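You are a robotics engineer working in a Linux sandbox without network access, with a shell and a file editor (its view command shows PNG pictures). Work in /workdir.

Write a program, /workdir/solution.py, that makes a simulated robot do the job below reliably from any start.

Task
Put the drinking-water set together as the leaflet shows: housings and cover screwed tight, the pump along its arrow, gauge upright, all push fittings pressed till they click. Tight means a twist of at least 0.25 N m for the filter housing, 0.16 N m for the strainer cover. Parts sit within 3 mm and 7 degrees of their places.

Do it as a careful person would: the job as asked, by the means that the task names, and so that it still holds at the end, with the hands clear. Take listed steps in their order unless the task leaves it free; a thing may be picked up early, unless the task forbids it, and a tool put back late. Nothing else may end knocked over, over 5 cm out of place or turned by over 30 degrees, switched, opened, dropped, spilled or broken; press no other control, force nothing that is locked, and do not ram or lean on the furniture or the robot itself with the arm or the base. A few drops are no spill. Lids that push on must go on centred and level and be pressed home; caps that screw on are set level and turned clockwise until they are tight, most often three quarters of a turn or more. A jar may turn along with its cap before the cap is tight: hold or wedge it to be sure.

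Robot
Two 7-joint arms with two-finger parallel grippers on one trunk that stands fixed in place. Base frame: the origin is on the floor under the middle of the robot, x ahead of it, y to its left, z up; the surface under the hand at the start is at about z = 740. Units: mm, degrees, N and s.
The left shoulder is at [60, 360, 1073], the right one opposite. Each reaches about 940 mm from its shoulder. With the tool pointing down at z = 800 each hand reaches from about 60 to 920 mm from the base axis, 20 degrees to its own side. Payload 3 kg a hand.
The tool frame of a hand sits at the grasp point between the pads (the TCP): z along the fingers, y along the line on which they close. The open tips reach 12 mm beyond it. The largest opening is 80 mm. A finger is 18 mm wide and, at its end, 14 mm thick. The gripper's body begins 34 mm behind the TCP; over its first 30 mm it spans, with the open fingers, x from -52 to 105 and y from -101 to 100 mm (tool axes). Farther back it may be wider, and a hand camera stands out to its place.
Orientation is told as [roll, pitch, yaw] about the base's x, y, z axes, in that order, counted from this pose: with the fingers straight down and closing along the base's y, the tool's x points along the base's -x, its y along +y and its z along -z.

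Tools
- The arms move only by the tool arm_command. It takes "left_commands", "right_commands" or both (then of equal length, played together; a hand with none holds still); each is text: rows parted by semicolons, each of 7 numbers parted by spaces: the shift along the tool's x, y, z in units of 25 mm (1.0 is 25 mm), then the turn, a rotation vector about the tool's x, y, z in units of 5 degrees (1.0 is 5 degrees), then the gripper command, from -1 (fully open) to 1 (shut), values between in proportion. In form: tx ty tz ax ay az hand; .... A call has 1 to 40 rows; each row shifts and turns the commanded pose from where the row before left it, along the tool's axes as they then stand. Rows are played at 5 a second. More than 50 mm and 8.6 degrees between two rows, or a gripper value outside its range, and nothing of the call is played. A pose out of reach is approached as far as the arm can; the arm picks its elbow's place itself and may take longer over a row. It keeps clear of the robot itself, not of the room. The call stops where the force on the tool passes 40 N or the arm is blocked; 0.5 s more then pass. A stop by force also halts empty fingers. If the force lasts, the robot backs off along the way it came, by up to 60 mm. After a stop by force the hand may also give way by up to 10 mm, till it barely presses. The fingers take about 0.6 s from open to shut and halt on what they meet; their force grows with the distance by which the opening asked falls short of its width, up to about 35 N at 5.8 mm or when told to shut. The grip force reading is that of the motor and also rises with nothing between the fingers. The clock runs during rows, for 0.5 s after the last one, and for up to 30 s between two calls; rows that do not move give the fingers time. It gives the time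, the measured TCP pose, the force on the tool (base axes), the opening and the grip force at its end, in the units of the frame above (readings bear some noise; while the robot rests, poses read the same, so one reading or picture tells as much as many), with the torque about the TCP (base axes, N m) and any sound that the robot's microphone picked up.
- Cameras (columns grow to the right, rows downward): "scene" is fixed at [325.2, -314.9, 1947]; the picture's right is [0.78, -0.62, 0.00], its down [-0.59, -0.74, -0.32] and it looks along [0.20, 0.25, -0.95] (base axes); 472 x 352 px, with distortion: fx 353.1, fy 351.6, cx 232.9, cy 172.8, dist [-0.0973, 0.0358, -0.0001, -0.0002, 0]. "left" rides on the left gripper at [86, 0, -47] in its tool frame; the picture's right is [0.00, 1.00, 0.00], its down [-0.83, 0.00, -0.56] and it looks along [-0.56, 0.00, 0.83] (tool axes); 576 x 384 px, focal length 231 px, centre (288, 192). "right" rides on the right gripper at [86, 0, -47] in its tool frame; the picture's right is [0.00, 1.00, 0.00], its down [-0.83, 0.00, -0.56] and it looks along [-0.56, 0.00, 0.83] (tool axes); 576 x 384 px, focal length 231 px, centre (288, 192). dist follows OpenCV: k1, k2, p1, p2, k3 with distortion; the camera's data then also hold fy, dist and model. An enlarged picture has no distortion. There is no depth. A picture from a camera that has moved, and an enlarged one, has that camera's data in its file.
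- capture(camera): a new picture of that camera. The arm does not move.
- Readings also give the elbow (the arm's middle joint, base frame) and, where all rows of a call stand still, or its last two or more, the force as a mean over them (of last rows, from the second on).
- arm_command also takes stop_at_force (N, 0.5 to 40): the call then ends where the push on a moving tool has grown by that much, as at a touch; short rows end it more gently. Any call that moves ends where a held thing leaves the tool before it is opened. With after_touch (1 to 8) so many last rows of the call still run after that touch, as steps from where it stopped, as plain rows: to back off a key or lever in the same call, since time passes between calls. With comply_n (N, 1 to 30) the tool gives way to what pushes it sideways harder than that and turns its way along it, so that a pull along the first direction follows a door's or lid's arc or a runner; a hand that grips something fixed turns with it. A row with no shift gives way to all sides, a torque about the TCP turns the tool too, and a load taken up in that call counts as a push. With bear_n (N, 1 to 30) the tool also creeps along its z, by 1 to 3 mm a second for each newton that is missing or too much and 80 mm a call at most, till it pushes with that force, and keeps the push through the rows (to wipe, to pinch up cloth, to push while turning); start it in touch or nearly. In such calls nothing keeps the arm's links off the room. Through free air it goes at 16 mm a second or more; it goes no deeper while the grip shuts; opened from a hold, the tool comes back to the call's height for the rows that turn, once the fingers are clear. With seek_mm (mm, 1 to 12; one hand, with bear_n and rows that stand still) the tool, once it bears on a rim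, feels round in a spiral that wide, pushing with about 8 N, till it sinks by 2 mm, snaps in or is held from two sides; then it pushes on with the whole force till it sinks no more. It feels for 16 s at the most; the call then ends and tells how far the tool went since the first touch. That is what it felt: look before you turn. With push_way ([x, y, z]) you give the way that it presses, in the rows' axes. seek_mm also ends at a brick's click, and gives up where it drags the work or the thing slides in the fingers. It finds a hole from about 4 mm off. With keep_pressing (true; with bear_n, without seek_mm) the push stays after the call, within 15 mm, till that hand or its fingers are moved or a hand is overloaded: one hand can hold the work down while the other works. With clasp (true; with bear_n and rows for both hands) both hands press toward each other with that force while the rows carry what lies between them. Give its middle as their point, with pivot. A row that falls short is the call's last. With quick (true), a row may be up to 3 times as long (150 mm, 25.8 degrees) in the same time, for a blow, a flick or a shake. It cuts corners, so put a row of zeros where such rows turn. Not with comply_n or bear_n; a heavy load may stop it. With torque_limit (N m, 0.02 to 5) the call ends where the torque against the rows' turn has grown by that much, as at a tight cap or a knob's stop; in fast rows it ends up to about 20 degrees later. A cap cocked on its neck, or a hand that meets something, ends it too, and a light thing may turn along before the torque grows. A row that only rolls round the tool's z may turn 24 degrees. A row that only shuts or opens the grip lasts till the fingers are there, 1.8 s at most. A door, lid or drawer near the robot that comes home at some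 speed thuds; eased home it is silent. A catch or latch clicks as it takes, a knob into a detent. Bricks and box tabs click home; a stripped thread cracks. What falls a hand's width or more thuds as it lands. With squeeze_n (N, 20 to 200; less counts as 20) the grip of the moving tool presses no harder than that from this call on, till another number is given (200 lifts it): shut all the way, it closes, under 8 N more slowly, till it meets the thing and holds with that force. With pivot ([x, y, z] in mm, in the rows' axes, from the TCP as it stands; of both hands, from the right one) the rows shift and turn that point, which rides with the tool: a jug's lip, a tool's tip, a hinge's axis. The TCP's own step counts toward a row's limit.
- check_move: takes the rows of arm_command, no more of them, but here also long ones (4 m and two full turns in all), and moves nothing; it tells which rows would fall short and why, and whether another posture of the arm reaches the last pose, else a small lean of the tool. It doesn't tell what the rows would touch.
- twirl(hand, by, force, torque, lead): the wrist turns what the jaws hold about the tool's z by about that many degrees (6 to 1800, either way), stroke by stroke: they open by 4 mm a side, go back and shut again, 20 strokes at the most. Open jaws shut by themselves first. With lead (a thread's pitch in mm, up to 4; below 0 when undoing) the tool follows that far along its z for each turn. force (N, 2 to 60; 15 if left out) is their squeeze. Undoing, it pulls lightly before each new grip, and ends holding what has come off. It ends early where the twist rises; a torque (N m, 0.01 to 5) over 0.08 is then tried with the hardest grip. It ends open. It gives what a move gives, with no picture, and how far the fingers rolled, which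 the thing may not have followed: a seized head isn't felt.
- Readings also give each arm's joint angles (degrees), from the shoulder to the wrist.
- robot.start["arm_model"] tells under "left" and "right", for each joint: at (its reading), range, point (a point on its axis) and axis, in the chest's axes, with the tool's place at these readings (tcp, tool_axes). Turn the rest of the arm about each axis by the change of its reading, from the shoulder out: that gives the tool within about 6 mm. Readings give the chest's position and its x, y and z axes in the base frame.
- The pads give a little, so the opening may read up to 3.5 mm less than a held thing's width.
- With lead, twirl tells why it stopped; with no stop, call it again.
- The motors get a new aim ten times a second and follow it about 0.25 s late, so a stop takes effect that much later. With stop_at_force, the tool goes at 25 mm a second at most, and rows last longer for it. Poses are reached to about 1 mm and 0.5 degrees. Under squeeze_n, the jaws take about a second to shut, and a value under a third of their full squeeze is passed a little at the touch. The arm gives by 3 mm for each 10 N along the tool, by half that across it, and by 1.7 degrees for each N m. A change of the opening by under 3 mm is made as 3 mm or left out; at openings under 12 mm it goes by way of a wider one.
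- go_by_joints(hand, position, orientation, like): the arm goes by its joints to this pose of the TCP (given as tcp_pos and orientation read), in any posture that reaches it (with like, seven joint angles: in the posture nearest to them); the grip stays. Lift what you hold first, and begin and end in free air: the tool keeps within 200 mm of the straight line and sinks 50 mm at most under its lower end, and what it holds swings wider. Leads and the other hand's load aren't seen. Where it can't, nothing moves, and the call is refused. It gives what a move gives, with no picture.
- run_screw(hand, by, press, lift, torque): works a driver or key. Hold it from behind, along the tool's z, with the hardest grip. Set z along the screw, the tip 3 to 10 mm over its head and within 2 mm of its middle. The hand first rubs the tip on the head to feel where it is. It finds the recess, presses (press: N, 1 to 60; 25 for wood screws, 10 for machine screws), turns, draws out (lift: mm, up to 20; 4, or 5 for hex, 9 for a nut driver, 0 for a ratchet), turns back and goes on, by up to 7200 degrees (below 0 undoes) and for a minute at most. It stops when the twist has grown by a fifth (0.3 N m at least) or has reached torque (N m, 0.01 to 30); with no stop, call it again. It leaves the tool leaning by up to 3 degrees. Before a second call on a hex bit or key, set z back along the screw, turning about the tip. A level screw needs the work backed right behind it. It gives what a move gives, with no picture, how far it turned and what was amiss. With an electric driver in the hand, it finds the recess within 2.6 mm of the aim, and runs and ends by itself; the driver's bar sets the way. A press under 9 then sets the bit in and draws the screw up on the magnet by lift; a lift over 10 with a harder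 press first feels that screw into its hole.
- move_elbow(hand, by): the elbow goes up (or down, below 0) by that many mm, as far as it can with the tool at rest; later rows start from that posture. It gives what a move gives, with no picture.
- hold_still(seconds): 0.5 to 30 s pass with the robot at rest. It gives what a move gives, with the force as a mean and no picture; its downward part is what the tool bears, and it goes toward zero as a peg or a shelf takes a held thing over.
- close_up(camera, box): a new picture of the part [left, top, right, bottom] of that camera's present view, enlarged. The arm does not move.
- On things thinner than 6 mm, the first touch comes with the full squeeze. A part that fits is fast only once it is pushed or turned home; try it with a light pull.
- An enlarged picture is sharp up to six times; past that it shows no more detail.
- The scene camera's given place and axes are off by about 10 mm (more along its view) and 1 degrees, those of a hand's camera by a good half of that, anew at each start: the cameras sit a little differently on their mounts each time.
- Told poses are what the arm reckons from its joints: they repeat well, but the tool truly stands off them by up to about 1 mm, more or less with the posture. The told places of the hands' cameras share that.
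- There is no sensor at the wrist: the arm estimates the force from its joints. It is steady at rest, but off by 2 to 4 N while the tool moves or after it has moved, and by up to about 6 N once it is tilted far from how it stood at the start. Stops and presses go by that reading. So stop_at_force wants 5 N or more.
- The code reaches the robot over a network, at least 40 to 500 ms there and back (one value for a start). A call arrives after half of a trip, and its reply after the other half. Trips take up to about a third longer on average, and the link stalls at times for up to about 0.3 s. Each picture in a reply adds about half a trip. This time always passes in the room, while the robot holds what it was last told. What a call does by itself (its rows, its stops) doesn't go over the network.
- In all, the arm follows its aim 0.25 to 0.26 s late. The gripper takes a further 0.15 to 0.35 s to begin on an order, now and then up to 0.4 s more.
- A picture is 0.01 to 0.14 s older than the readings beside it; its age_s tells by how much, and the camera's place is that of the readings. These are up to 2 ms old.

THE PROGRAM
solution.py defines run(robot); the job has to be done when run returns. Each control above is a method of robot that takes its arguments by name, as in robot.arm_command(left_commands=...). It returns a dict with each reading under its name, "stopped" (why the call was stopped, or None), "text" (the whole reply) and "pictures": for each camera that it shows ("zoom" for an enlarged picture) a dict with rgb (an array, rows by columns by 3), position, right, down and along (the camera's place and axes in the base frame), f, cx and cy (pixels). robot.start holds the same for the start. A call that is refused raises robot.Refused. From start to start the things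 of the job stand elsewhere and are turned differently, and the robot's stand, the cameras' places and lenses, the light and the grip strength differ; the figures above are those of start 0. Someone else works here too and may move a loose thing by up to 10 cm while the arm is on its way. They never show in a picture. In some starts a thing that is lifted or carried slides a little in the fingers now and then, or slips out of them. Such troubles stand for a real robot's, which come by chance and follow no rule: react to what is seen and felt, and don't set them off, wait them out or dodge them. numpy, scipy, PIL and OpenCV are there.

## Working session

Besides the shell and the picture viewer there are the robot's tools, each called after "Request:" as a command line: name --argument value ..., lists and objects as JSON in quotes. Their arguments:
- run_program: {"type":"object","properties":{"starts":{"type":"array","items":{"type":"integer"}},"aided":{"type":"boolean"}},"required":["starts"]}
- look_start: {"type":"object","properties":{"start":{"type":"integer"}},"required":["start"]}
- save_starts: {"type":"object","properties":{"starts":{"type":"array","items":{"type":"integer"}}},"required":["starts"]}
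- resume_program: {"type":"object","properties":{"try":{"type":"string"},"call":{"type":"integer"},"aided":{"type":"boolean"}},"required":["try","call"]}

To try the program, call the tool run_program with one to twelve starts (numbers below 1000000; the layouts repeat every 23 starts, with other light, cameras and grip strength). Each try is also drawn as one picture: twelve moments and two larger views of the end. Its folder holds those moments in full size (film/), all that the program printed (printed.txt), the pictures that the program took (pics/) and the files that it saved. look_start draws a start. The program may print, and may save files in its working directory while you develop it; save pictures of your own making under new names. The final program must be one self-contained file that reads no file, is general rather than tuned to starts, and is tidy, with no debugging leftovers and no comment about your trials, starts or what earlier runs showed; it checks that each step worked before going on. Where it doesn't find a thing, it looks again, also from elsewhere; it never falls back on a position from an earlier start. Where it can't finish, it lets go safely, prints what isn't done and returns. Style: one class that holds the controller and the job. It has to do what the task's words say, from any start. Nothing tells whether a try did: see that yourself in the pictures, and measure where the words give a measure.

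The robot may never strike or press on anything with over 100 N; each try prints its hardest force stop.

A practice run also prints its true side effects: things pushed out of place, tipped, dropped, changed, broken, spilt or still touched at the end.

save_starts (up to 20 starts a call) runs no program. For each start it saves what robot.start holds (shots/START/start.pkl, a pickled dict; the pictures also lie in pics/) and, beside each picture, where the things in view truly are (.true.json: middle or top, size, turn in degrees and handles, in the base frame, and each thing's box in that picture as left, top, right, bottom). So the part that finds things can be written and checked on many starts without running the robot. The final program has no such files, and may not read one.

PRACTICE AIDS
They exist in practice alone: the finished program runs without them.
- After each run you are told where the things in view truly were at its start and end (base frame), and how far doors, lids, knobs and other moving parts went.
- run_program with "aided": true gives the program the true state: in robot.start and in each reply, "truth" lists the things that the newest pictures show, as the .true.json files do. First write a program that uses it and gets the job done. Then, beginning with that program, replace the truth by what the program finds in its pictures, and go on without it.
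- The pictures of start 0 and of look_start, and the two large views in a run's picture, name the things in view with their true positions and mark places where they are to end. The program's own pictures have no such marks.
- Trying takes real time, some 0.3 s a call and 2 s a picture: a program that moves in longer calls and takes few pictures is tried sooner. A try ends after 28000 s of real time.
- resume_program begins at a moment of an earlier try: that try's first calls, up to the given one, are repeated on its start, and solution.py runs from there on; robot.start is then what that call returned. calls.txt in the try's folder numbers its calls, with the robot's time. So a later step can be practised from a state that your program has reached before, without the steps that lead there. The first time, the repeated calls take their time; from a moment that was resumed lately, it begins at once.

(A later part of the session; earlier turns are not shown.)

```bash
cd /workdir; cat src/50_arm.py src/60_room.py
```

```text
# ---------------------------------------------------------------- the arms

SIDES = {"left": -1, "right": 1}
SHOULDERS = {"left": np.array([60.0, 360.0, 1073.0]), "right": np.array([60.0, -360.0, 1073.0])}
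UPPER_ARM, FOREARM = np.array([82.5, 0, 316]), np.array([-82.5, 0, 384])
WRIST_OFFSET, HAND_LENGTH, STRETCH = 88.0, 207.0, 717.5
LIMITS = np.array([[-164, -99, -164, 33, -164, -33, -209], [164, 99, 164, 174, 164, 179, 119]], float)
EASY_JOINTS, EASY_RANGE = np.array([0, 15, 0, 105, 0, 65, -45]), np.array([110, 90, 60, 100, 100, 90, 190])


def shoulder_distance(spots):
    """How far spots of the table are from under the nearer shoulder."""
    return np.min([norm(spots - shoulder[:2]) for shoulder in SHOULDERS.values()], 0)


def about(axis, angles):
    """Rotation matrices about y (axis 1) or z (axis 2)."""
    radians = np.radians(angles)
    result = np.zeros(np.shape(angles) + (3, 3))
    a, b = (axis + 1) % 3, (axis + 2) % 3
    result[..., axis, axis] = 1
    result[..., a, a] = result[..., b, b] = np.cos(radians)
    result[..., b, a], result[..., a, b] = np.sin(radians), -np.sin(radians)
    return result


def arm_at(hand, joints):
    """The elbow, the wrist and the tool's pose at given joint readings."""
    q = np.moveaxis(joints * np.where(np.arange(7) % 2, 1, SIDES[hand]), -1, 0)
    upper = about(2, q[0]) @ about(1, q[1]) @ about(2, q[2])
    lower = upper @ about(1, q[3])
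    last = lower @ about(2, q[4]) @ about(1, q[5])
    elbow = SHOULDERS[hand] + upper @ UPPER_ARM
    wrist = elbow + lower @ FOREARM
    return Record(elbow=elbow, wrist=wrist, tool=pose(wrist + last @ (-WRIST_OFFSET, 0, HAND_LENGTH), last @ about(2, q[6])))


def reach_left(tools):
    """For each hand and tool pose, how much farther the arm could stretch."""
    shoulders = np.array([carry(inverse(tools), shoulder) for shoulder in SHOULDERS.values()])
    return STRETCH - np.hypot(norm(shoulders[..., :2]) - WRIST_OFFSET, shoulders[..., 2] + HAND_LENGTH)


def posture(hand, tools, like=None):
    """For each tool pose the easiest joint readings, or those nearest to others, and their strain (inf: out of reach)."""
    tools = np.reshape(tools, (-1, 1, 4, 4))
    seventh = np.arange(LIMITS[0, 6] + 8, LIMITS[1, 6] - 5, 5.0)
    last = tools[..., :3, :3] @ about(2, -SIDES[hand] * seventh)
    back = SHOULDERS[hand] - tools[..., :3, 3] + last @ (-WRIST_OFFSET, 0, HAND_LENGTH)
    x, y, z = np.moveaxis((back[..., None] * last).sum(-2), -1, 0)
    cosine = (norm(back) ** 2 - norm(UPPER_ARM) ** 2 - norm(FOREARM) ** 2) / (2 * norm(UPPER_ARM) * norm(FOREARM))
    fourth = np.degrees(np.arccos(np.clip(cosine, -1, 1))) + angle_between(UPPER_ARM, FOREARM)
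    u, _, w = np.moveaxis(-FOREARM - about(1, -fourth) @ UPPER_ARM, -1, 0)
    swing = np.degrees(np.arcsin(np.clip(-y / u, -1, 1)))
    options = []
    for fifth in (swing, wrap(180 - swing)):
        sixth = wrap(np.degrees(np.arctan2(u * np.cos(np.radians(fifth)), w) - np.arctan2(x, z)) - 70) + 70
        upper = last @ about(1, -sixth) @ about(2, -fifth) @ about(1, -fourth)
        first, third = heading(upper[..., 2]), heading(upper[..., 2, :] * (-1, 1, 1))
        flip = np.abs(first) + np.abs(third) > 180
        second = np.degrees(np.arccos(np.clip(upper[..., 2, 2], -1, 1))) * (1 - 2 * flip)
        joints = np.stack([SIDES[hand] * wrap(first + 180 * flip), second, SIDES[hand] * wrap(third + 180 * flip), fourth,
                           SIDES[hand] * fifth, sixth, seventh + 0 * x], -1)
        room = np.minimum(joints - LIMITS[0], LIMITS[1] - joints)
        elbow_rise = upper[..., 2, :] @ UPPER_ARM + 0.45 * back[..., 2]
        strain = (((joints - EASY_JOINTS) / EASY_RANGE) ** 2 + 3 * ramp(room, 25, 0) ** 2).sum(-1) + 3 * ramp(elbow_rise, 150, 0) ** 2
        possible = (np.abs(y) < np.abs(u)) & (room.min(-1) > 2) & (elbow_rise > 0)
        options.append((joints, np.where(possible, strain, np.inf)))
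    joints, strain = (np.concatenate(part, 1) for part in zip(*options))
    choice = strain if like is None else 0.2 * strain + (((joints - np.reshape(like, (-1, 1, 7))) / 40) ** 2).sum(-1)
    best = np.arange(len(tools)), choice.argmin(1)
    return Record(joints=joints[best], strain=strain[best])


def rows_through(poses, stride, swing=8.0):
    """The shifts and turns of command rows that lead straight from each pose to the next."""
    rows = []
    for start, end in zip(poses, poses[1:]):
        shift, twist = end[:3, 3] - start[:3, 3], turn_of(start[:3, :3].T @ end[:3, :3])
        count = int(max(1, np.ceil(norm(shift) / stride), np.ceil(norm(twist) / swing)))
        for i in range(count):
            axes = start[:3, :3] @ turn(twist * i / count)
            rows.append([*(axes.T @ shift / count / 25), *(twist / count / 5)])
    return rows


def rows_text(rows):
    return "; ".join(" ".join(f"{value:.4f}" for value in row) for row in rows)


def straight_pieces(places):
    """The ends of the fewest like pieces of a way, none of which bulges or sags much."""
    for count in (1, 2, 3, 4, 6):
        ends = np.linspace(0, len(places) - 1, count + 1).astype(int)
        pieces = [places[a:b + 1] for a, b in zip(ends, ends[1:])]
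        if all(norm(piece - np.linspace(piece[0], piece[-1], len(piece))).max() < 160 and piece[:, 2].min() > piece[[0, -1], 2].min() - 35
               for piece in pieces):
            break
    return ends[1:]


CAMERA_TILT, FOCAL, PICTURE = 34.2, 231.0, np.array([576, 384])
CAMERA = pose((86, 0, -47), turn(-CAMERA_TILT * Y) @ turn(90 * Z))


def looking(point, bearing, slant, distance, above=10.0):
    """The tool pose whose camera sees a point from a bearing and a slant, so many degrees above its middle."""
    axes = turn(bearing * Z) @ turn((CAMERA_TILT - above - slant) * Y) @ DOWN
    eye = np.asarray(point, float) + turn(bearing * Z) @ turn(-slant * Y) @ (distance * Z)
    return pose(eye - axes @ CAMERA[:3, 3], axes)


# ---------------------------------------------------------------- room for the hand

MAP_CORNER, MAP_CELL, MAP_SIZE = np.array([100.0, -900.0]), 2.0, (600, 900)
MARGINS, MARGIN_COSTS = (2, 4, 8, 16), (np.inf, 2.0, 1.0, 0.3)
LEG_COST, LIFT = 5.0, 110.0


def height_maps(things, floor=TABLE, filled=None):
    """The heights of the things' tops, for each margin once, raised and widened by it.

    Posts and sockets that go into or round the thing filled are left out.
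    """
    heights = np.zeros(MAP_SIZE, np.float32)
    for thing in things:
        back = inverse(thing.frame)
        for solid in thing.sort.solids:
            corners = carry(thing.frame, solid.corners)
            top = np.append(corners.mean(0)[:2], corners[:, 2].max())
            if filled and distance_to(filled.sort.solids, carry(inverse(filled.frame), top)) < 0:
                continue
            low, high = np.clip((np.array([corners.min(0), corners.max(0)])[:, :2] - MAP_CORNER) // MAP_CELL + [[0], [2]], 0, MAP_SIZE).astype(int)
            window = heights[low[0]:high[0], low[1]:high[1]]
            cells = MAP_CORNER + MAP_CELL * (low + np.moveaxis(np.indices(window.shape), 0, -1))
            enter, leave = crossing(solid, carry(back, np.insert(cells, 2, top[2], axis=2)), -back[:3, 2])
            window[:] = np.maximum(window, (top[2] - enter) * (enter < leave))
    discs = [cv2.getStructuringElement(cv2.MORPH_ELLIPSE, (int(2 * margin / MAP_CELL) + 1,) * 2) for margin in MARGINS]
    return [np.maximum(cv2.dilate(heights, disc) + margin / 2, floor) for disc, margin in zip(discs, MARGINS)]


def headroom(maps, points):
    """For each map and each set of points, how far the set stays over the map."""
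    cells = np.clip(np.rint((points[..., :2] - MAP_CORNER) / MAP_CELL), 0, np.array(MAP_SIZE) - 1).astype(np.int32)
    index = cells[..., 0] * MAP_SIZE[1] + cells[..., 1]
    return np.array([(points[..., 2] - heights.ravel()[index]).min(-1) for heights in maps])


def band(profile, low, high, spacing):
    """Points on the skin of a profile in x and z that is drawn out along y."""
    corners = np.array(profile, float)
    rim = np.vstack([np.linspace(a, b, int(np.ceil(norm(b - a) / spacing)), endpoint=False) for a, b in zip(corners, np.roll(corners, 1, 0))])
    return np.vstack([np.insert(rim, 1, y, axis=1) for y in np.linspace(low, high, int(np.ceil((high - low) / spacing)) + 1)])


FINGER = np.vstack([band([(x, z) for x, _, z in solid.corners[[0, 1, 5, 4]]], *solid.corners[[0, 2], 1], 7) for solid in finger_solids(0)[3:]])
PALM = np.vstack([band([(-20, -36), (20, -36), (20, -55), (-20, -55)], -102, 102, 11),
                  band([(-21, -75), (21, -75), (22, -145), (-22, -145)], -102, 102, 24),
                  band([(-52, -45), (-20, -45), (-20, -85), (-52, -85)], -17, 17, 12),
                  band([(100, -52), (112, -71), (93, -85), (20, -102), (20, -90), (76, -66)], -17, 17, 12),
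                  *(circle(45, (0, 0, z), count=12) for z in (-112, -160, -210, -260))])
BOWL = np.vstack([circle(np.cos(dip), (0, 0, -np.sin(dip)), count=count) for dip, count in ((0, 12), (0.7, 10), (1.3, 4))])


def hand_points(tools, *openings):
    """Points on the hand at tool poses, with the fingers at each of the openings."""
    fingers = [carry(tools, FINGER * (1, side, 1)) + side * np.reshape(opening, (-1, 1, 1)) / 2 * tools[:, None, :3, 1]
               for opening in openings for side in (-1, 1)]
    return np.concatenate([carry(tools, PALM)] + fingers, 1)


def wrist_points(arm):
    """Points on the lower side of the wrist and the forearm."""
    forearm = arm.elbow - arm.wrist
    return np.concatenate([(arm.wrist + share * forearm)[:, None] + radius * BOWL for share, radius in ((0, 85), (0.3, 75), (0.6, 75))], 1)


def backed_off(tools, distance=35.0):
    """Tool poses drawn back as steeply as the fingers can slide off what is between them."""
    return shifted(tools, distance * unit(Z - tools[..., 2:3, 1] * tools[..., :3, 1]))


def awkwardness(tools):
    """What speaks against tool poses that lean far or have the camera below the fingers."""
    tilts = angle_between(tools[:, :3, 2], -Z)
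    return (tilts / 75) ** 2 + 6 * ramp(tilts, 50, 80) + np.maximum(-tools[:, 2, 0], 0)


def tool_costs(maps, tools, widths, openings):
    """For each hand and tool pose how awkward it is to come down there; inf where it can't be done."""
    widths, openings = (np.broadcast_to(values, len(tools)) for values in (widths, openings))
    costs = np.where(reach_left(tools) > 0, awkwardness(tools), np.inf)
    for part in batches(np.isfinite(costs).any(0)):
        touching = headroom(maps, hand_points(tools[part], widths[part], openings[part])) < 1
        costs[:, part] += np.where(touching.T, MARGIN_COSTS, 0).max(1)
    for part in batches(np.isfinite(costs).any(0) & (np.abs(tools[:, 2, 1]) > 0.1)):
        costs[:, part] += np.where(headroom(maps[:1], hand_points(backed_off(tools[part]), openings[part]))[0] < 1, np.inf, 0)
    for cost, hand in zip(costs, SIDES):
        for lift in (0, LIFT):
            for part in batches(np.isfinite(cost)):
                stance = posture(hand, shifted(tools[part], lift * Z))
                clear = headroom(maps[-1:], wrist_points(arm_at(hand, stance.joints)))[0] > 0
                cost[part] += np.where(clear, 0.25 * stance.strain, np.inf)
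    return costs


def batches(chosen, size=1000):
    numbers = np.flatnonzero(chosen)
    return [numbers[first:first + size] for first in range(0, len(numbers), size)]


def plan_route(maps, hand, joints, tool, openings, load):
    """Joint readings along the lowest way by the joints to over a tool pose; None if no way is clear.

    The way begins over the tool's present place. load: the points of a held thing in the tool's frame.
    """
    start = arm_at(hand, joints).tool
    levels = np.arange(min(start[2, 3], tool[2, 3]), 1150, 20.0)
    ends = [posture(hand, shifted(end, np.maximum(levels - end[2, 3], 0)[:, None] * Z), like)
            for end, like in ((start, joints), (tool, posture(hand, tool).joints))]
    for level, first, last, strain in zip(levels, ends[0].joints, ends[1].joints, ends[0].strain + ends[1].strain):
        path = np.linspace(joints if level <= start[2, 3] else first, last, 37)
        arm = arm_at(hand, path)
        points = np.concatenate([hand_points(arm.tool, *openings), wrist_points(arm), carry(arm.tool, load)], 1)
        if np.isfinite(strain) and headroom(maps[-1:], points).min() > 12:
            return path
    return None


# ---------------------------------------------------------------- planning

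def hold_costs(maps, sort, holds, frames, steepest, letting_go=False):
    """For a thing at each of the poses and each mode (a hand and a hold): the cost and the tool's pose.

    steepest: how far the line on which the jaws close may slope.
    """
    spins = pose(axes=about(2, np.arange(sort.spins) * 360 / sort.spins))
    tools = frames[:, None, None] @ spins @ np.array([hold.frame for hold in holds])[:, None]
    slopes = np.abs(tools[..., 2, 1])
    usable = (slopes < steepest) & (tools[..., 2, 2] < -0.2)
    widths, openings, extras = np.array([(hold.release - 9, hold.release, hold.cost) if letting_go else (hold.width, hold.opening, hold.cost)
                                         for hold in holds]).T[:, np.nonzero(usable)[1]]
    costs = np.full((len(SIDES),) + usable.shape, np.inf)
    costs[:, usable] = tool_costs(maps, tools[usable], widths, openings) + extras / 2 + 6 * slopes[usable]
    tools = np.take_along_axis(tools[None], costs.argmin(-1)[..., None, None, None], 3)[:, :, :, 0]
    return Record(costs=np.hstack(costs.min(-1)), tools=np.concatenate(tools, 1))


def body_points(thing):
    """Points a little inside a resting thing's skin."""
    model = thing.sort.shape
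    points = carry(thing.frame, np.vstack([outline(model, 1e4 * axis)[0] for axis in (X, Y)]))
    return points - 4 * unit((points - carry(thing.frame, model.middle)) * (1, 1, 0)) + 3 * Z


def odd_pick(maps, thing):
    """The best grasp of a lying round thing among all places, leans and rolls, also askew, so that the closing jaws turn it."""
    own, skin = height_maps([thing], floor=0)[:1], carry(inverse(thing.frame), body_points(thing))
    body, random = max(thing.sort.solids, key=lambda solid: (solid.half[0], solid.half[2])), np.random.default_rng(0)
    width, room, up = 2 * body.half[0], body.half[2] - 0.3 * body.half.min(), heading(-thing.frame[2])
    low, high = np.array([body.centre[2] + (-room, room) * np.ones(2), (25, 155), (up - 32, up + 32), (0, 11), (-30, 30), (-6, 6),
                          (width + 7, min(width + 24, 80)), (-1, 1)]).T
    trials = random.uniform(low, high, (5000, len(low)))
    for share in (0.15, 0.1, 0.06, 0.04, 0.02, 0.01, 0):
        height, lean, spin, offset, skew, aside, opening, flip = trials.T
        frames = pose(axes=about(2, spin)) @ pose(np.c_[-offset, 0 * offset, height], about(1, -lean) @ DOWN @ about(2, 180 * (flip > 0)))
        tools = thing.frame @ frames
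        tools = pose(tools[:, :3, 3] + aside[:, None] * tools[:, :3, 1] * (1, 1, 0), about(2, skew) @ tools[:, :3, :3])
        points = hand_points(tools, opening, width)
        gaps = [headroom(maps[:1], points)[0] - 2, headroom(own, hand_points(tools, opening))[0] - 1,
                headroom(maps[:1], carry(tools @ inverse(frames), skin))[0], reach_left(tools).max(0) - 3]
        bite = 12 * np.sin(np.radians(lean)) + 9 * np.abs(np.cos(np.radians(lean))) - offset
        flaws = 5 * ramp(bite, 9, 1) ** 2 + np.abs(skew) / 10 + np.abs(aside) / 6 + np.abs(height - body.centre[2]) / 40 + 6 * np.abs(tools[:, 2, 1])
        marks = flaws + awkwardness(tools) + 2 * (headroom(maps[1:2], points)[0] < 1) + 3 * np.sqrt(np.maximum(-np.array(gaps), 0)).sum(0)
        best = np.argsort(marks)[:150]
        trials = np.vstack([trials[best], np.clip(random.normal(np.repeat(trials[best], 9, 0), share * (high - low)), low, high)])
    costs = tool_costs(maps, tools[best], width, opening[best]) + np.where(np.min(gaps, 0) > -0.5, 1 + flaws, np.inf)[best]
    number = costs.min(0).argmin()
    opening = opening[best[number]]
    return Record(hold=Record(frame=frames[best[number]], width=width, opening=opening, release=min(width + 10, opening), cost=4.0),
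                  costs=costs[:, number], tool=tools[best[number]])


def pick_costs(others, thing, thorough=True):
    """The holds for taking a thing and, for each mode, the cost and the tool's pose."""
    sort, maps = thing.sort, height_maps(others)
    usual = hold_costs(maps, sort, sort.holds, thing.frame[None], 0.55)
    odd = Record(hold=sort.holds[0], costs=np.inf, tool=np.eye(4))
    if thorough and usual.costs.min() > 3.5 and sort.spins == ROUND and abs(thing.frame[2, 2]) < 0.3:
        odd = odd_pick(maps, thing)
    ends = len(sort.holds) * np.array([1, 2])
    return Record(holds=sort.holds + [odd.hold], costs=np.insert(usual.costs[0], ends, odd.costs), tools=np.insert(usual.tools[0], ends, odd.tool, 0))


def pick_cost(others, thing, thorough=True):
    return pick_costs(others, thing, thorough).costs.min()


def lay_poses(maps, sort, count=12):
    """Poses in which a thing may be put down on the roomiest spots of the table."""
    room = cv2.distanceTransform(np.uint8(maps[0] <= TABLE), cv2.DIST_L2, 5)[::5, ::5] * MAP_CELL
    grid = MAP_CORNER + 5 * MAP_CELL * np.moveaxis(np.indices(room.shape), 0, -1)
    near = (grid[..., 0] > 380) & (shoulder_distance(grid) < 700) & (np.abs(grid[..., 1]) < 480)
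    appeal = np.where(near & (room > min(sort.shape.reach, 45) + 22), np.minimum(room, 100) - 0.2 * norm(grid - (520, 0)), -np.inf)
    frames = []
    while count and np.isfinite(appeal.max()):
        cell = np.unravel_index(appeal.argmax(), appeal.shape)
        for rest in sort.rests[:sort.lays]:
            repeats = sort.spins if abs(rest[2, 2]) > 0.99 else 1
            frames += [resting(sort.shape, turn(yaw * Z) @ rest, grid[cell], TABLE) for yaw in np.arange(0, 360 / repeats, 30)]
        appeal[norm(grid - grid[cell]) < 80] = -np.inf
        count -= 1
    return np.array(frames).reshape(-1, 4, 4)


def plan_leg(others, sort, holds, starting, goal, lay=False):
    """The next carry on the cheapest way to the goal; None if there is no way.

    starting: what it costs to begin in each mode. With lay, this carry has to end on the table.
    """
    final = hold_costs(height_maps(others, filled=Record(sort=sort, frame=goal)), sort, holds, goal[None], 0.55, letting_go=True)
    onward, direct = np.full(len(starting), np.inf), final.costs[0] + (np.inf if lay else 0)
    if (starting + direct).min() > starting.min() + LEG_COST:
        maps = height_maps(others)
        spots = lay_poses(maps, sort)
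        laid = hold_costs(maps, sort, holds, spots, 0.2)
        for _ in range(3 * bool(len(spots))):
            remaining = (laid.costs + np.minimum(final.costs[0], onward)).min(1) + LEG_COST * (3 if sort is GAUGE else 1)
            onward = (laid.costs + remaining[:, None]).min(0)
    total = starting + np.minimum(direct, onward)
    mode = total.argmin()
    if not np.isfinite(total[mode]):
        return None
    hold, last = holds[mode % len(holds)], direct[mode] <= onward[mode]
    tool = final.tools[0, mode] if last else laid.tools[(laid.costs[:, mode] + remaining).argmin(), mode]
    return Record(cost=total[mode], mode=mode, hand=list(SIDES)[mode // len(holds)], hold=hold, last=last, target=tool @ inverse(hold.frame))


def pushers(middle, way, top):
    """Tool poses and openings for pushing a thing one way, each at many places along that way."""
    bearings = [heading(middle - shoulder) for shoulder in SHOULDERS.values()]
    bearings = [0, *bearings, *(bearing + wrap(4 * (heading(way) - bearing)) / 4 for bearing in bearings)]
    axes = np.array([turn(bearing * Z) @ turn(-tilt * Y) @ DOWN @ turn(yaw * Z)
                     for bearing in np.unique(np.round(bearings)) for tilt in (0, 12, 22, 30, 38) for yaw in range(0, 360, 90)])
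    for opening in (0.0, 80.0):
        lowest = hand_points(pose(axes=axes), opening)[..., 2].min(1)
        for height in (2.5, 0.3 * (top - TABLE), 0.55 * (top - TABLE)):
            places = middle * (1, 1, 0) + (TABLE + height - lowest)[:, None, None] * Z + np.arange(-96, 50, 3.0)[:, None] * way
            yield from ((tools, opening) for tools in pose(places, axes[:, None]))


def plan_push(others, thing):
    """A straight push with the fingers that leaves a thing where it can be taken; None if there is none."""
    sort, middle, hull = thing.sort, carry(thing.frame, thing.sort.shape.middle), carry(thing.frame, thing.sort.shape.hull)
    maps, own, best = height_maps(others), height_maps([thing], floor=0)[:1], None
    body, distances = body_points(thing), np.arange(10, 220, 10.0)
    for axis in thing.frame[:3, :3].T[np.abs(thing.frame[2, :3]) < 0.5]:
        rolls = sort.spins == ROUND and abs(axis @ thing.frame[:3, 2]) + abs(thing.frame[2, 2]) < 0.5
        for way in unit(np.outer((1, -1), axis * (1, 1, 0))):
            free = np.minimum.accumulate(headroom(maps[:1], body + distances[:, None, None] * way)[0]) > 0
            gains = np.array([pick_cost(others, Record(sort=sort, frame=shifted(thing.frame, distance * way)), False) + distance / 30 + 3 * rolls
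                              if clear and distance % 20 == 0 else np.inf for distance, clear in zip(distances, free)])
            if not np.isfinite(gains.min()):
                continue
            for tools, opening in pushers(middle, way, hull[:, 2].max()):
                gaps = headroom(own, hand_points(tools, opening))[0]
                starts = np.flatnonzero((np.minimum(gaps[:-7], gaps[1:-6]) > 0) & (gaps[2:-5] <= 0) & (gaps[7:] < -8))
                for start in tools[starts]:
                    path = shifted(start, np.append(0, distances + 7)[:, None] * way)
                    if headroom(maps[:1], hand_points(path[:1], opening)).min() < 1:
                        continue
                    totals = np.maximum.accumulate(tool_costs(maps, path, opening, opening), 1)[:, 1:] + gains
                    totals += opening / 40 + 10 * np.abs(start[:3, :2].T @ way).min()
                    side, index = np.unravel_index(totals.argmin(), totals.shape)
                    if totals.min() < (best.cost if best else np.inf):
                        best = Record(cost=totals.min(), hand=list(SIDES)[side], opening=opening, tool=start, end=path[index + 1],
                                      target=shifted(thing.frame, distances[index] * way))
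    return best
```

```bash
cd /workdir; sed -n 1,330p src/70_job.py
```

```text
# ---------------------------------------------------------------- the controller and the job

SEARCH_ORDER = [BOARD, RING, RING, RING, RACK, PUMP, *CARTRIDGES[1:], LINK, LINK, *TAILS, GAUGE, CARTRIDGES[0], MESH,
                HOUSING, HOUSING, HOUSING, COVER]
PARKS = {hand: pose((380, -520 * side, 1080), DOWN) for hand, side in SIDES.items()}


class Assembler:
    """Works with one hand at a time while the other one is parked."""

    def __init__(self, robot):
        self.robot, self.now = robot, robot.start
        self.hand, self.held, self.clicks = None, None, 0
        self.openings = dict.fromkeys(SIDES, 80.0)
        self.mounts, self.plates = dict.fromkeys(SIDES, np.eye(4)), {}
        self.things, self.floor, self.bench = [], TABLE + 115, None

    # ------------------------------------------------------------ moving

    def call(self, control, **arguments):
        self.now = getattr(self.robot, control)(**arguments)
        self.clicks += "snap" in str(self.now.get("heard"))
        return self.now["stopped"]

    def read(self, name):
        return np.array(self.now[f"{self.hand}_{name}"])

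    def tool(self):
        return pose(self.read("tcp_pos"), Rotation.from_euler("xyz", self.read("orientation"), degrees=True).as_matrix() @ DOWN)

    def play(self, rows, **options):
        """Plays rows of shifts and turns with the grip as it is; tells why they were stopped, if they were."""
        rows = [[*row, 1 - self.openings[self.hand] / 40] for row in rows]
        for first in range(0, len(rows), 40):
            if self.call("arm_command", **{self.hand + "_commands": rows_text(rows[first:first + 40])}, **options):
                break
        return self.now["stopped"]

    def line(self, tool, stride=30.0, **options):
        return self.play(rows_through([self.tool(), tool], stride), **options)

    def settle(self, tool):
        for _ in range(3):
            if is_near(tool, self.tool(), 0.5, 0.35) or self.line(tool):
                break

    def jaws(self, opening, **options):
        if opening != self.openings[self.hand]:
            self.openings[self.hand] = opening
            self.play(np.zeros((2, 6)), **options)

    def use(self, hand):
        if self.hand not in (None, hand):
            self.go(PARKS[self.hand])
        self.hand = hand

    def others(self, thing=None):
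        return [other for other in self.things if other is not thing and not other.lost]

    def travel(self, tool, stride):
        if self.line(tool, stride):
            raise RuntimeError(f"the arm was stopped: {self.now['stopped']}")

    def go(self, tool, opening=None, detour=True):
        """Takes the tool up, over everything and down to a pose; up there the jaws go to the opening."""
        load = carry(inverse(self.held.grip), self.held.thing.sort.shape.hull) if self.held else np.zeros((0, 3))
        maps = height_maps(self.others(self.held and self.held.thing), max(self.floor, TABLE + 62))
        openings = [self.read("grip_width")] + [opening] * (opening is not None)
        path = plan_route(maps, self.hand, self.read("joint angles"), tool, openings, load)
        if path is None or not self.follow(path, opening):
            if not detour:
                raise RuntimeError("there is no way for the arm")
            self.go(pose((480, -250 * SIDES[self.hand], 1080), DOWN), opening, False)
            return self.go(tool, opening, False)
        if not is_near(tool, self.tool(), 2, 1):
            self.travel(tool, 14)

    def follow(self, path, opening):
        """Goes up to the start of a way and along it, in pieces that are nearly straight; tells whether it got there."""
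        tools, start = arm_at(self.hand, path).tool, 0
        rise = tools[0, 2, 3] - self.tool()[2, 3]
        if rise > 4:
            self.travel(shifted(self.tool(), rise * Z), 30)
        if opening is not None:
            self.jaws(opening)
        for end in straight_pieces(tools[:, :3, 3]):
            angles = Rotation.from_matrix(tools[end, :3, :3] @ DOWN).as_euler("xyz", degrees=True)
            try:
                if self.call("go_by_joints", hand=self.hand, position=tools[end, :3, 3].tolist(), orientation=angles.tolist(), like=path[end].tolist()):
                    raise RuntimeError(f"the arm was stopped: {self.now['stopped']}")
            except self.robot.Refused:
                self.play(rows_through([self.tool(), *tools[end:start:-3][::-1]], 30))
            if not is_near(tools[end], self.tool(), 12, 6):
                return False
            start = end
        return True

    def go_to_best(self, tools, opening, others, extras=0.0, above=0.0):
        """Goes, with the hand that it suits best, over the easiest of the tool poses; gives its number."""
        costs = tool_costs(height_maps(others, self.floor), tools, opening, opening) + extras + self.change_costs()[:, None]
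        if not np.isfinite(costs.min()):
            raise RuntimeError("there is no room for the hand")
        side, number = np.unravel_index(costs.argmin(), costs.shape)
        self.use(list(SIDES)[side])
        self.go(shifted(tools[number], above * Z), None if self.held else opening)
        return number

    def change_costs(self):
        return np.array([0.0 if hand == self.hand else 0.8 for hand in SIDES])

    # ------------------------------------------------------------ looking

    def view_of(self, picture):
        view = make_view(picture, self.mounts[self.hand])
        view.blockers = [(finger_solids(self.read("grip_width"), 1.5), self.tool())]
        return view

    def look(self):
        return self.view_of(self.robot.capture(camera=self.hand)["pictures"][self.hand])

    def zoom(self, point, reach, thing=None):
        """An enlarged view round a point, in which all other things count as hiding what lies behind them."""
        camera = self.tool() @ CAMERA @ self.mounts[self.hand]
        half = np.clip(FOCAL * reach / norm(point - camera[:3, 3]), 32, PICTURE[1] / 2) * PICTURE / PICTURE[1]
        centre = np.clip(pixels(Record(camera=camera, f=FOCAL, centre=PICTURE / 2), point), half, PICTURE - half)
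        box = [int(value) for value in np.r_[centre - half, centre + half]]
        view = self.view_of(self.robot.close_up(camera=self.hand, box=box)["pictures"]["zoom"])
        view.blockers += [(other.sort.solids, other.frame) for other in self.others(thing) if norm(other.frame[:3, 3] - point) < 300]
        return view

    def measure(self, thing, spread=(4, 4, 0.7, 0.3, 0.3, 5)):
        """Takes a close look at a resting thing and corrects its pose; tells whether it was there."""
        sort = thing.sort
        view = self.zoom(carry(thing.frame, sort.shape.middle), 1.25 * sort.shape.reach + 10, thing)
        fit = max((fit_part([view], sort, frame, spread) for frame in twins(sort, thing.frame)), key=lambda fit: fit.score)
        if sort is GAUGE:
            fit = fit_part([view], sort, face_label(view, fit.frame), spread)
        seen = fit.score > sort.plain * (0.6 if thing.faint else 1)
        if seen:
            thing.frame = fit.frame
        return seen

    def sight_seat(self, view, step, held=None):
        """Corrects where this hand takes the plate to be, from a view of a step's place."""
        blockers = [blocker for blocker in view.blockers if blocker[0] is not BASE.solids] + ([(held.sort.solids, held.frame)] if held else [])
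        plate = self.plates[self.hand]
        fit = fit_pose([Record(**{**vars(view), "blockers": blockers})], PLATE, plate, (1.2, 1.2, 0.6, 0.05, 0.05, 0.1),
                       pivot=carry(plate, (*step.at, 20)), spans=(4, 2, 1.5), contrast=7.0, guesses=100)
        return fit.frame if fit.score > 0.3 else plate

    def overview(self, hand, middle):
        """Views of one side of the table, and of the plate from round about."""
        side, views = SIDES[hand], []
        self.use(hand)
        for point, bearing, slant, distance in (((500, middle[1] - 20 * side, TABLE), 10, 8, 390), ((500, middle[1] - 380 * side, TABLE), 0, 5, 420),
                                                ((800, middle[1] - 380 * side, TABLE), 0, 32, 470), ((820, middle[1] - 80 * side, TABLE), 12, 30, 440),
                                                (middle, -20, 48, 260), (middle, 70, 40, 270), (middle, 130, 20, 290)):
            outward = wrap(heading(point - SHOULDERS[hand]) - bearing * side)
            tools = np.array([looking(point, bearing * side + share * outward, slant + share * (52 - slant), distance + 150 * share)
                              for share in np.linspace(0, 1, 7)])
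            possible = np.isfinite(tool_costs(height_maps(self.others(), self.floor), tools, 80, 80)[list(SIDES).index(hand)])
            if possible.any():
                self.go(tools[possible.argmax()], 80.0)
                views.append(self.look())
        return views

    def look_round(self, point, count=2):
        """Views of a point from different sides."""
        ways = np.array([(bearing, slant, distance) for bearing in range(0, 360, 30) for slant in (10, 25, 40, 52) for distance in (260, 360, 500)], float)
        tools, views = np.array([looking(point, *way) for way in ways]), []
        target = Record(camera=pose(np.append(point[:2], TABLE + 12)), blockers=[(other.sort.solids, other.frame) for other in self.others()])
        extras = ways[:, 1] / 30 + ways[:, 2] / 100 + 4 * blocked(target, (tools @ CAMERA)[:, :3, 3])
        for _ in range(count):
            number = self.go_to_best(tools, 80.0, self.others(), extras)
            extras = extras + 3 * ramp(np.abs(wrap(ways[:, 0] - ways[number, 0])), 90, 0)
            views.append(self.look())
        return views

    def prepare(self, views, thing=None):
        """Sorts the pixels of views by colour, leaving out the known things."""
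        for view in views:
            view.blockers[1:] = [(other.sort.solids, other.frame) for other in self.others(thing) if other.sort.name in (BASE.name, LEAFLET.name, BOARD.name)]
            paint(view, self.bench)
        for other in self.others(thing):
            if other.sort is not RACK or thing is None or thing.sort is not RING:
                set_aside(views, other.sort.solids, other.frame)
        return views

    def survey(self):
        """Finds the plate, gauges both cameras on it and finds everything else."""
        for hand in SIDES:
            self.use(hand)
        for point in ((560, -60, TABLE), (640, -200, TABLE), (640, 100, TABLE)):
            self.go(looking(point, 10, 10, 400))
            view = self.look()
            found = fit_pose([view], PLATE, find_plate(view), (10, 10, 6, 0.7, 0.7, 1.2), spans=(20, 10, 5, 3), guesses=1500)
            if found.score > 0.42:
                break
        else:
            raise RuntimeError("the base plate wasn't found")
        plate, views = pose(np.append(found.frame[:2, 3], PLATE_TOP), turn(heading(found.frame[:3, 0]) * Z)), []
        for hand in ("right", "left"):
            own = self.overview(hand, plate[:3, 3])
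            gauged = calibrate(own, plate)
            if gauged is None:
                raise RuntimeError("the base plate can't be measured")
            self.mounts[hand], self.plates[hand] = gauged.mount, gauged.plate
            for view in own:
                view.camera = view.told @ gauged.mount
            views += own[:4]
        self.bench = plate[:2, 3] + np.array([(-410, -675), (420, 675)])
        self.note(BASE, self.plates["right"])
        self.note(LEAFLET, find_leaflet(self.prepare(views), plate).frame)
        self.prepare(views)
        for sort in SEARCH_ORDER:
            hit = match(views, sort, sort.rests[:1 + sort.shape.clear], sort.level, self.bench)
            if hit and not hit.sure:
                views += self.prepare(self.look_round(hit.frame[:3, 3]))
            if not (hit and hit.sure):
                hit = match(views, sort, sort.rests, sort.level, self.bench)
            self.note(sort, hit.frame if hit and hit.sure else None)
            if hit and hit.sure:
                set_aside(views, sort.solids, hit.frame)
        self.floor = TABLE

    def note(self, sort, frame):
        self.things.append(Record(sort=sort, frame=frame, lost=frame is None, loose=bool(sort.holds), faint=False,
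                                  doubts=np.zeros(2 * len(sort.holds) + 2)))

    def best_match(self, views, sort):
        hits = filter(None, (match(views, sort, sort.rests, level, self.bench) for level in {sort.level, TABLE}))
        return max(hits, key=lambda hit: hit.share + 1.5 * hit.score, default=None)

    def seek(self, thing):
        """Looks for a thing that isn't where it was expected: first near by, then all over the table."""
        print(f"looking for the {thing.sort.name}")
        thing.lost, self.floor, views, seen = True, TABLE + 115, [], []
        try:
            for attempt in range(thing.frame is None, 3):
                if attempt:
                    hand = sorted(SIDES, key=lambda hand: thing.frame is None or norm(thing.frame[:3, 3] - SHOULDERS[hand]))[attempt - 1]
                    views += self.prepare(self.overview(hand, self.plates[hand][:3, 3]), thing)
                else:
                    seen.append(np.append(thing.frame[:2, 3], TABLE))
                    views += self.prepare(self.look_round(seen[-1]), thing)
                hit = self.best_match(views, thing.sort)
                if hit and all(norm(hit.frame[:3, 3] - point) > 100 for point in seen):
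                    seen.append(hit.frame[:3, 3])
                    views += self.prepare(self.look_round(seen[-1]), thing)
                    hit = self.best_match(views, thing.sort)
                if hit and hit.sure:
                    thing.frame, thing.lost = hit.frame, False
                    return
        finally:
            self.floor = TABLE

    # ------------------------------------------------------------ deciding

    def goal_of(self, step, height=None, plate=None):
        return (self.plates["right"] if plate is None else plate) @ pose((*step.at, step.release if height is None else height))

    def built_before(self, step):
        """The parts that will stand on the plate by the time of a step."""
        return [Record(sort=earlier.sort, frame=self.goal_of(earlier, earlier.seat)) for earlier in STEPS[:step.number]]

    def leg_for(self, thing, step, others, lay=False):
        sort = thing.sort
        start = pick_costs(others, thing)
        starting = start.costs + thing.doubts + np.repeat(self.change_costs(), len(start.holds))
        leg = plan_leg(others + self.built_before(step) * lay, sort, start.holds, starting, self.goal_of(step), lay)
        return leg and Record(**vars(leg), thing=thing, step=step, tool=start.tools[leg.mode], act=self.bring)

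    def move_for(self, thing, step, others, lay=False):
        """A carry for a thing, or else a push after which it can be taken."""
        leg = self.leg_for(thing, step, others, lay)
        if leg or np.isfinite(pick_cost(others, thing)):
            return leg
        push = plan_push(others, thing)
        return push and Record(**vars(push), thing=thing, last=False, act=self.shove)

    def next_move(self, things, step, lay=False):
        """The best next move for any of the like things, or one that takes a neighbour out of their way."""
        legs = [self.leg_for(thing, step, self.others(thing), lay) for thing in things]
        if any(legs):
            return min(filter(None, legs), key=lambda leg: leg.cost)
        for thing in things:
            others, places = self.others(thing), np.array([thing.frame[:3, 3], self.goal_of(step)[:3, 3]])
            near = sorted((other for other in others if other.loose), key=lambda other: norm(other.frame[:3, 3] - places).min())[:4]
            for plan in (self.leg_for, self.move_for):
                for gone in [[]] + [[other] for other in near] + [near]:
                    move = plan(thing, step, [other for other in others if not any(other is one for one in gone)], lay)
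                    if move and not gone:
                        return move
                    for other in gone if move else ():
                        aside = self.leg_for(other, last_step(other.sort), self.others(other), lay=True)
                        if aside:
                            return aside
        return None

    # ------------------------------------------------------------ handling

    def approach(self, move, opening):
        """Comes over a thing and checks on it; gives the tool's pose for the move, or None if it has to be planned anew."""
        thing, expected = move.thing, move.thing.frame
        self.use(move.hand)
        self.go(shifted(backed_off(move.tool), 35 * Z), opening)
        if not self.measure(thing):
            self.seek(thing)
            thing.faint = norm(thing.frame[:3, 3] - expected[:3, 3]) < 8
            return None
        tool = thing.frame @ inverse(expected) @ move.tool
        possible = np.isfinite(tool_costs(height_maps(self.others(thing)), tool[None], opening, opening)[list(SIDES).index(self.hand), 0])
        return tool if is_near(expected, thing.frame, *((5, 7) if possible else (1.2, 1.5))) else None

    def shove(self, push):
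        tool = self.approach(push, push.opening)
        if tool is not None:
            tool = pose(np.append(tool[:2, 3], push.tool[2, 3]), push.tool[:3, :3])
            self.line(shifted(tool, 60 * Z))
            self.line(tool, 5, stop_at_force=10)
            if self.tool()[2, 3] < tool[2, 3] + 3:
                way = push.end[:3, 3] - push.tool[:3, 3]
                self.line(shifted(self.tool(), way), 4, stop_at_force=14)
                self.line(shifted(self.tool(), -4 * unit(way)))
                push.thing.frame = push.target
            self.line(shifted(self.tool(), 70 * Z))
            self.seek(push.thing)

    def take(self, leg):
        """Picks a thing up; tells whether it is held."""
```

```bash
cd /workdir; sed -n 331,600p src/70_job.py
```

```text
        thing, hold = leg.thing, leg.hold
        tool = self.approach(leg, hold.opening)
        if tool is None:
            return False
        self.line(backed_off(tool))
        self.settle(backed_off(tool))
        for _ in range(2):
            if not self.line(tool, 5, stop_at_force=9):
                self.settle(tool)
                break
        if is_near(tool, self.tool(), 3, 3):
            self.jaws(RING_SQUASHED if thing.sort is RING else 0.0, squeeze_n=thing.sort.squeeze)
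            if thing.sort is RING or abs(self.read("grip_width") - hold.width + 1) < 4.5:
                grip = hold.frame @ pose((inverse(tool) @ self.tool())[:3, 3] * (1, 0, 1))
                self.held = Record(thing=thing, grip=grip, width=self.read("grip_width"))
                self.line(backed_off(self.tool(), 15), 5)
                return True
            self.jaws(hold.opening)
        thing.doubts[leg.mode] += 3
        self.line(backed_off(self.tool()))
        return False

    def check_hold(self, reach):
        """Corrects how the held thing sits in the fingers; gives the view, or None if the thing is gone."""
        thing, tool = self.held.thing, self.tool()
        sort, thing.frame = thing.sort, tool @ inverse(self.held.grip)
        if self.read("grip_width") < self.held.width - 6:
            return None
        view = self.zoom(carry(thing.frame, sort.shape.middle) - reach / 2 * Z, 1.15 * sort.shape.reach + reach / 2 + 8, thing)
        squash = np.diag([1, self.held.width / (2 * sort.solids[0].half[0]) if sort is RING else 1, 1, 1])
        firm, slid = (fit_part([view], sort, thing.frame @ squash, spread, spans, axes=tool[:3, :3], pivot=tool[:3, 3], guesses=guesses)
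                      for spread, spans, guesses in (((1.2, 0.7, 1.2, 0.5, 1, 0.5), (3, 2, 1.5), 100), ((6, 0.7, 6, 1, 8, 1), (14, 6, 3, 1.5), 2000)))
        fit = slid if slid.score > firm.score + 0.06 else firm
        if fit.score > sort.plain:
            thing.frame = fit.frame @ inverse(squash)
            self.held.grip = inverse(thing.frame) @ tool
        return view if fit.score > sort.plain or sort is not RING else None

    def replan_held(self, leg, lay):
        sort = leg.thing.sort
        holds = [Record(**{**vars(leg.hold), "frame": self.held.grip})] + sort.holds
        starting = np.where(np.arange(2 * len(holds)) == len(holds) * list(SIDES).index(self.hand), 0, np.inf)
        new = plan_leg(self.others(leg.thing), sort, holds, starting, self.goal_of(leg.step), lay)
        if new is None:
            raise RuntimeError(f"the {sort.name} sits badly in the fingers")
        leg.hold, leg.last, leg.target = new.hold, new.last, new.target

    def bring(self, leg):
        """Carries a thing to its place or to a spot on the table; tells whether it is at its place."""
        thing, step, misses = leg.thing, leg.step, 0
        if not self.take(leg):
            return False
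        for _ in range(8):
            hover = step.entry + 8 - step.release if leg.last else 20
            self.go(shifted(leg.target @ self.held.grip, hover * Z))
            view = self.check_hold(25)
            if view is None:
                raise RuntimeError(f"the {thing.sort.name} has slipped out")
            if not is_near(leg.hold.frame, self.held.grip, 5, 5):
                self.replan_held(leg, not leg.last)
                continue
            target = leg.target
            if leg.last:
                target = self.sight_seat(view, step, thing) @ inverse(self.plates["right"]) @ target
            if self.lower(target @ self.held.grip, hover, misses) or not leg.last:
                self.let_go(leg.hold.release)
                thing.frame = target
                return leg.last
            self.line(shifted(target @ self.held.grip, hover * Z), 8)
            misses += 1
            if misses == 3:
                thing.doubts[leg.mode] += 6
                self.replan_held(leg, True)
        raise RuntimeError(f"the {thing.sort.name} can't be put down")

    def lower(self, tool, hover, feel):
        """Sets the held thing straight down; with feel, it feels round for the way in. Tells whether it got down."""
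        self.settle(shifted(tool, hover * Z))
        if hover > 40 and not self.line(shifted(tool, 14 * Z), 4, stop_at_force=8):
            self.settle(shifted(tool, 14 * Z))
        for attempt in range(2):
            if attempt and feel:
                self.play(np.zeros((2, 6)), bear_n=8, seek_mm=4, push_way=(-self.tool()[2, :3]).tolist())
            self.line(shifted(self.tool(), (tool[2, 3] - 3 - self.tool()[2, 3]) * Z), 2, stop_at_force=7)
            if self.tool()[2, 3] < tool[2, 3] + 3:
                return True
        return False

    def let_go(self, opening):
        self.jaws(opening)
        self.held = None
        self.line(backed_off(self.tool()), 12)
        self.line(shifted(self.tool(), 25 * Z))

    def tuck(self, thing, step):
        """Strokes a ring that hangs on its head down with the fingertips; tells whether it lies on the plate."""
        seat, yaws = thing.frame, np.arange(0, 360, 15)
        tools, extras = self.goal_of(step, step.seat) @ pose(17.5 * Z, about(2, yaws) @ DOWN), np.zeros(len(yaws))
        for attempt in range(4):
            if attempt:
                number = self.go_to_best(tools, 47.0, self.others(thing), extras, above=35)
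                extras += 3 * ramp(np.abs(wrap(2 * (yaws - yaws[number]))), 150, 0)
                tool = pose(seat[:3, 3] + 17.5 * Z, tools[number, :3, :3])
                self.settle(shifted(tool, 22 * Z))
                self.line(shifted(tool, -2 * Z), 2, stop_at_force=9)
                self.line(shifted(tool, 50 * Z), 15)
            fit = fit_part([self.zoom(seat[:3, 3], 50, thing)], RING, seat, (1.5, 1.5, 1.5, 1, 1, 0.1))
            if fit.score > 0.38 and is_near(seat, fit.frame, 3, 4):
                return True
        return False

    def screw(self, thing, step):
        """Turns a housing or the cover down, stroke by stroke, till it is tight; tells whether it is."""
        hold = thing.sort.holds[0]
        opening, yaws = hold.width + 18.0, np.arange(0, 360, 10)
        tools = self.goal_of(step, step.seat) @ pose(axes=about(2, yaws)) @ hold.frame
        free = headroom(height_maps(self.others(thing), filled=thing)[:1], hand_points(tools, opening))[0] > 0
        arcs = np.array([np.abs(wrap(yaws[~free] - yaw)).min(initial=110) - 10 for yaw in yaws])
        seventh = np.array([posture(hand, tools).joints[:, 6] for hand in SIDES])
        arcs = np.minimum(arcs, np.minimum(seventh - LIMITS[0, 6], LIMITS[1, 6] - seventh) - 35)
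        number = self.go_to_best(tools, opening, self.others(thing), np.where(arcs >= 20, -arcs / 15, np.inf), above=55)
        arc = arcs[list(SIDES).index(self.hand), number]
        plate = self.sight_seat(self.zoom(carry(self.plates[self.hand], (*step.at, 20)), 110, thing), step, thing)
        start = shifted(plate @ inverse(self.plates["right"]) @ tools[number] @ pose(axes=turn(-arc * Z)), (step.release - step.seat) * Z)
        self.line(shifted(start, 40 * Z))
        self.line(start, 5, stop_at_force=9)
        turned, tight = 0.0, False
        for _ in range(int(1900 / arc / 2) + 3):
            if tight or not is_near(start, self.tool(), 4, 3):
                break
            self.settle(start)
            stopped = self.call("twirl", hand=self.hand, by=float(2 * arc), force=30, torque=step.torque, lead=THREAD_PITCH)
            rolled, self.openings[self.hand] = self.now.get("fingers rolled", 0), float(self.read("grip_width"))
            turned, tight = turned + rolled, "torque asked" in str(stopped)
            if self.read("grip_width") < hold.width + 8:
                self.jaws(opening)
            if not tight:
                start[2, 3] = max(tools[0, 2, 3], start[2, 3] - THREAD_PITCH * rolled / 360)
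                self.play(np.tile([0, 0, 0, 0, 0, -rolled / 50], (10, 1)))
                self.line(start)
        self.line(shifted(self.tool(), 55 * Z), 15)
        return tight and turned > 850

    def press(self, thing, step):
        """Presses a fitting home with the shut fingertips; tells whether it clicked."""
        leans = [np.eye(3)] + [turn(tilt * axis) for tilt in (6, 12, 20) for axis in (X, -X, Y, -Y)]
        axes = np.array([turn(yaw * Z) @ DOWN @ lean for yaw in range(0, 360, 15) for lean in leans])
        tilts = angle_between(axes[:, :, 2], -Z)
        for point in thing.sort.presses * 2:
            if self.clicks:
                break
            top = carry(self.goal_of(step, step.seat), point)
            tools = pose(top - 12.3 * axes[:, :, 2], axes)
            clear = headroom(height_maps([thing])[:1], hand_points(shifted(tools, 9 * Z), 0))[0] > 0
            tool = tools[self.go_to_best(tools, 0.0, self.others(thing), np.where(clear, tilts / 6, np.inf), above=20)]
            plate = self.sight_seat(self.zoom(top - 25 * Z, 70, thing), step, thing)
            tool = plate @ inverse(self.plates["right"]) @ tool
            self.settle(shifted(tool, 15 * Z))
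            self.line(shifted(tool, -4 * Z), 2, stop_at_force=6)
            for force in (16, 24, 30):
                if not self.clicks:
                    self.play(np.zeros((8, 6)), bear_n=force, push_way=(-self.tool()[2, :3]).tolist())
            self.line(shifted(self.tool(), 25 * Z), 10)
        return self.clicks > 0

    # ------------------------------------------------------------ the job

    def carry_out(self, move):
        """Makes a move; after a mishap the hand is emptied and lifted."""
        try:
            return move.act(move)
        except RuntimeError as mishap:
            print(mishap)
        self.play(np.zeros((3, 6)))
        if self.held and self.check_hold(25):
            move.thing.doubts[move.mode] += 4
            self.set_down()
        self.held = None
        self.seek(move.thing)
        return False

    def set_down(self):
        """Puts the held thing on the table as it is."""
        thing, axes = self.held.thing, (self.tool() @ inverse(self.held.grip))[:3, :3]
        spots = lay_poses(height_maps(self.others(thing)), thing.sort)
        tools = np.array([resting(thing.sort.shape, axes, spot[:3, 3], TABLE) for spot in spots]) @ self.held.grip
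        only = np.array([[0.0 if hand == self.hand else np.inf] for hand in SIDES])
        tool = tools[self.go_to_best(tools, self.openings[self.hand], self.others(thing), only, above=20)]
        self.lower(tool, 20, False)
        thing.frame = self.tool() @ inverse(self.held.grip)
        self.let_go(min(80.0, float(self.read("grip_width")) + 20))

    def clear_the_back(self):
        """Brings forward the parts that the growing set would shut in."""
        fixed = [thing for thing in self.others() if not thing.loose]
        for thing in sorted((thing for thing in self.others() if thing.loose), key=lambda thing: -thing.sort.shape.reach):
            step = last_step(thing.sort)
            for _ in range(7):
                if thing.lost or pick_cost(fixed + self.built_before(step), thing) < min(pick_cost(fixed, thing), 20) + 3:
                    break
                move = self.next_move([thing], step, lay=True)
                if move is None:
                    break
                self.carry_out(move)

    def fasten(self, thing, step):
        """Makes a part fast that was let go at its place; tells whether it is, or gives None if it has to be taken again."""
        seat = thing.frame = shifted(thing.frame, (step.landing - step.release) * Z)
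        seen = step.finish in (None, "press") and self.measure(thing, (1.5, 1.5, 1.5, 1, 1, 2))
        if seen and not is_near(seat, thing.frame, 4, 5):
            return None
        if getattr(self, step.finish)(thing, step) if step.finish else seen:
            return True
        self.seek(thing)
        return False if thing.lost else None

    def mount(self, step):
        """Does one step of the leaflet; tells whether it is sure to be done."""
        for _ in range(14):
            things = [thing for thing in self.things if thing.sort is step.sort and thing.loose]
            if all(thing.lost for thing in things):
                self.seek(things[0])
            move = self.next_move([thing for thing in things if not thing.lost], step)
            if move is None:
                break
            self.clicks = 0
            done = self.fasten(move.thing, step) if self.carry_out(move) else None
            if done is not None:
                move.thing.frame, move.thing.loose, move.thing.lost = self.goal_of(step, step.seat), False, False
                return done
        raise RuntimeError(f"the {step.sort.name} can't be brought to its place")

    def run(self):
        undone = list(STEPS)
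        try:
            self.survey()
            self.clear_the_back()
            for step in STEPS:
                if self.mount(step):
                    undone = [other for other in undone if other is not step]
                    print(f"{step.sort.name}: in place")
        except (RuntimeError, self.robot.Refused) as trouble:
            print(f"stopped: {trouble}")
        self.withdraw()
        print("not done: " + ", ".join(step.sort.name for step in undone) if undone else "the set is together")

    def withdraw(self):
        """Sets down what the hand still holds and takes the hand away."""
        try:
            if self.held:
                self.set_down()
            self.go(PARKS[self.hand])
        except (RuntimeError, self.robot.Refused) as trouble:
            print(f"the hand stays where it is: {trouble}")


def run(robot):
    Assembler(robot).run()
```

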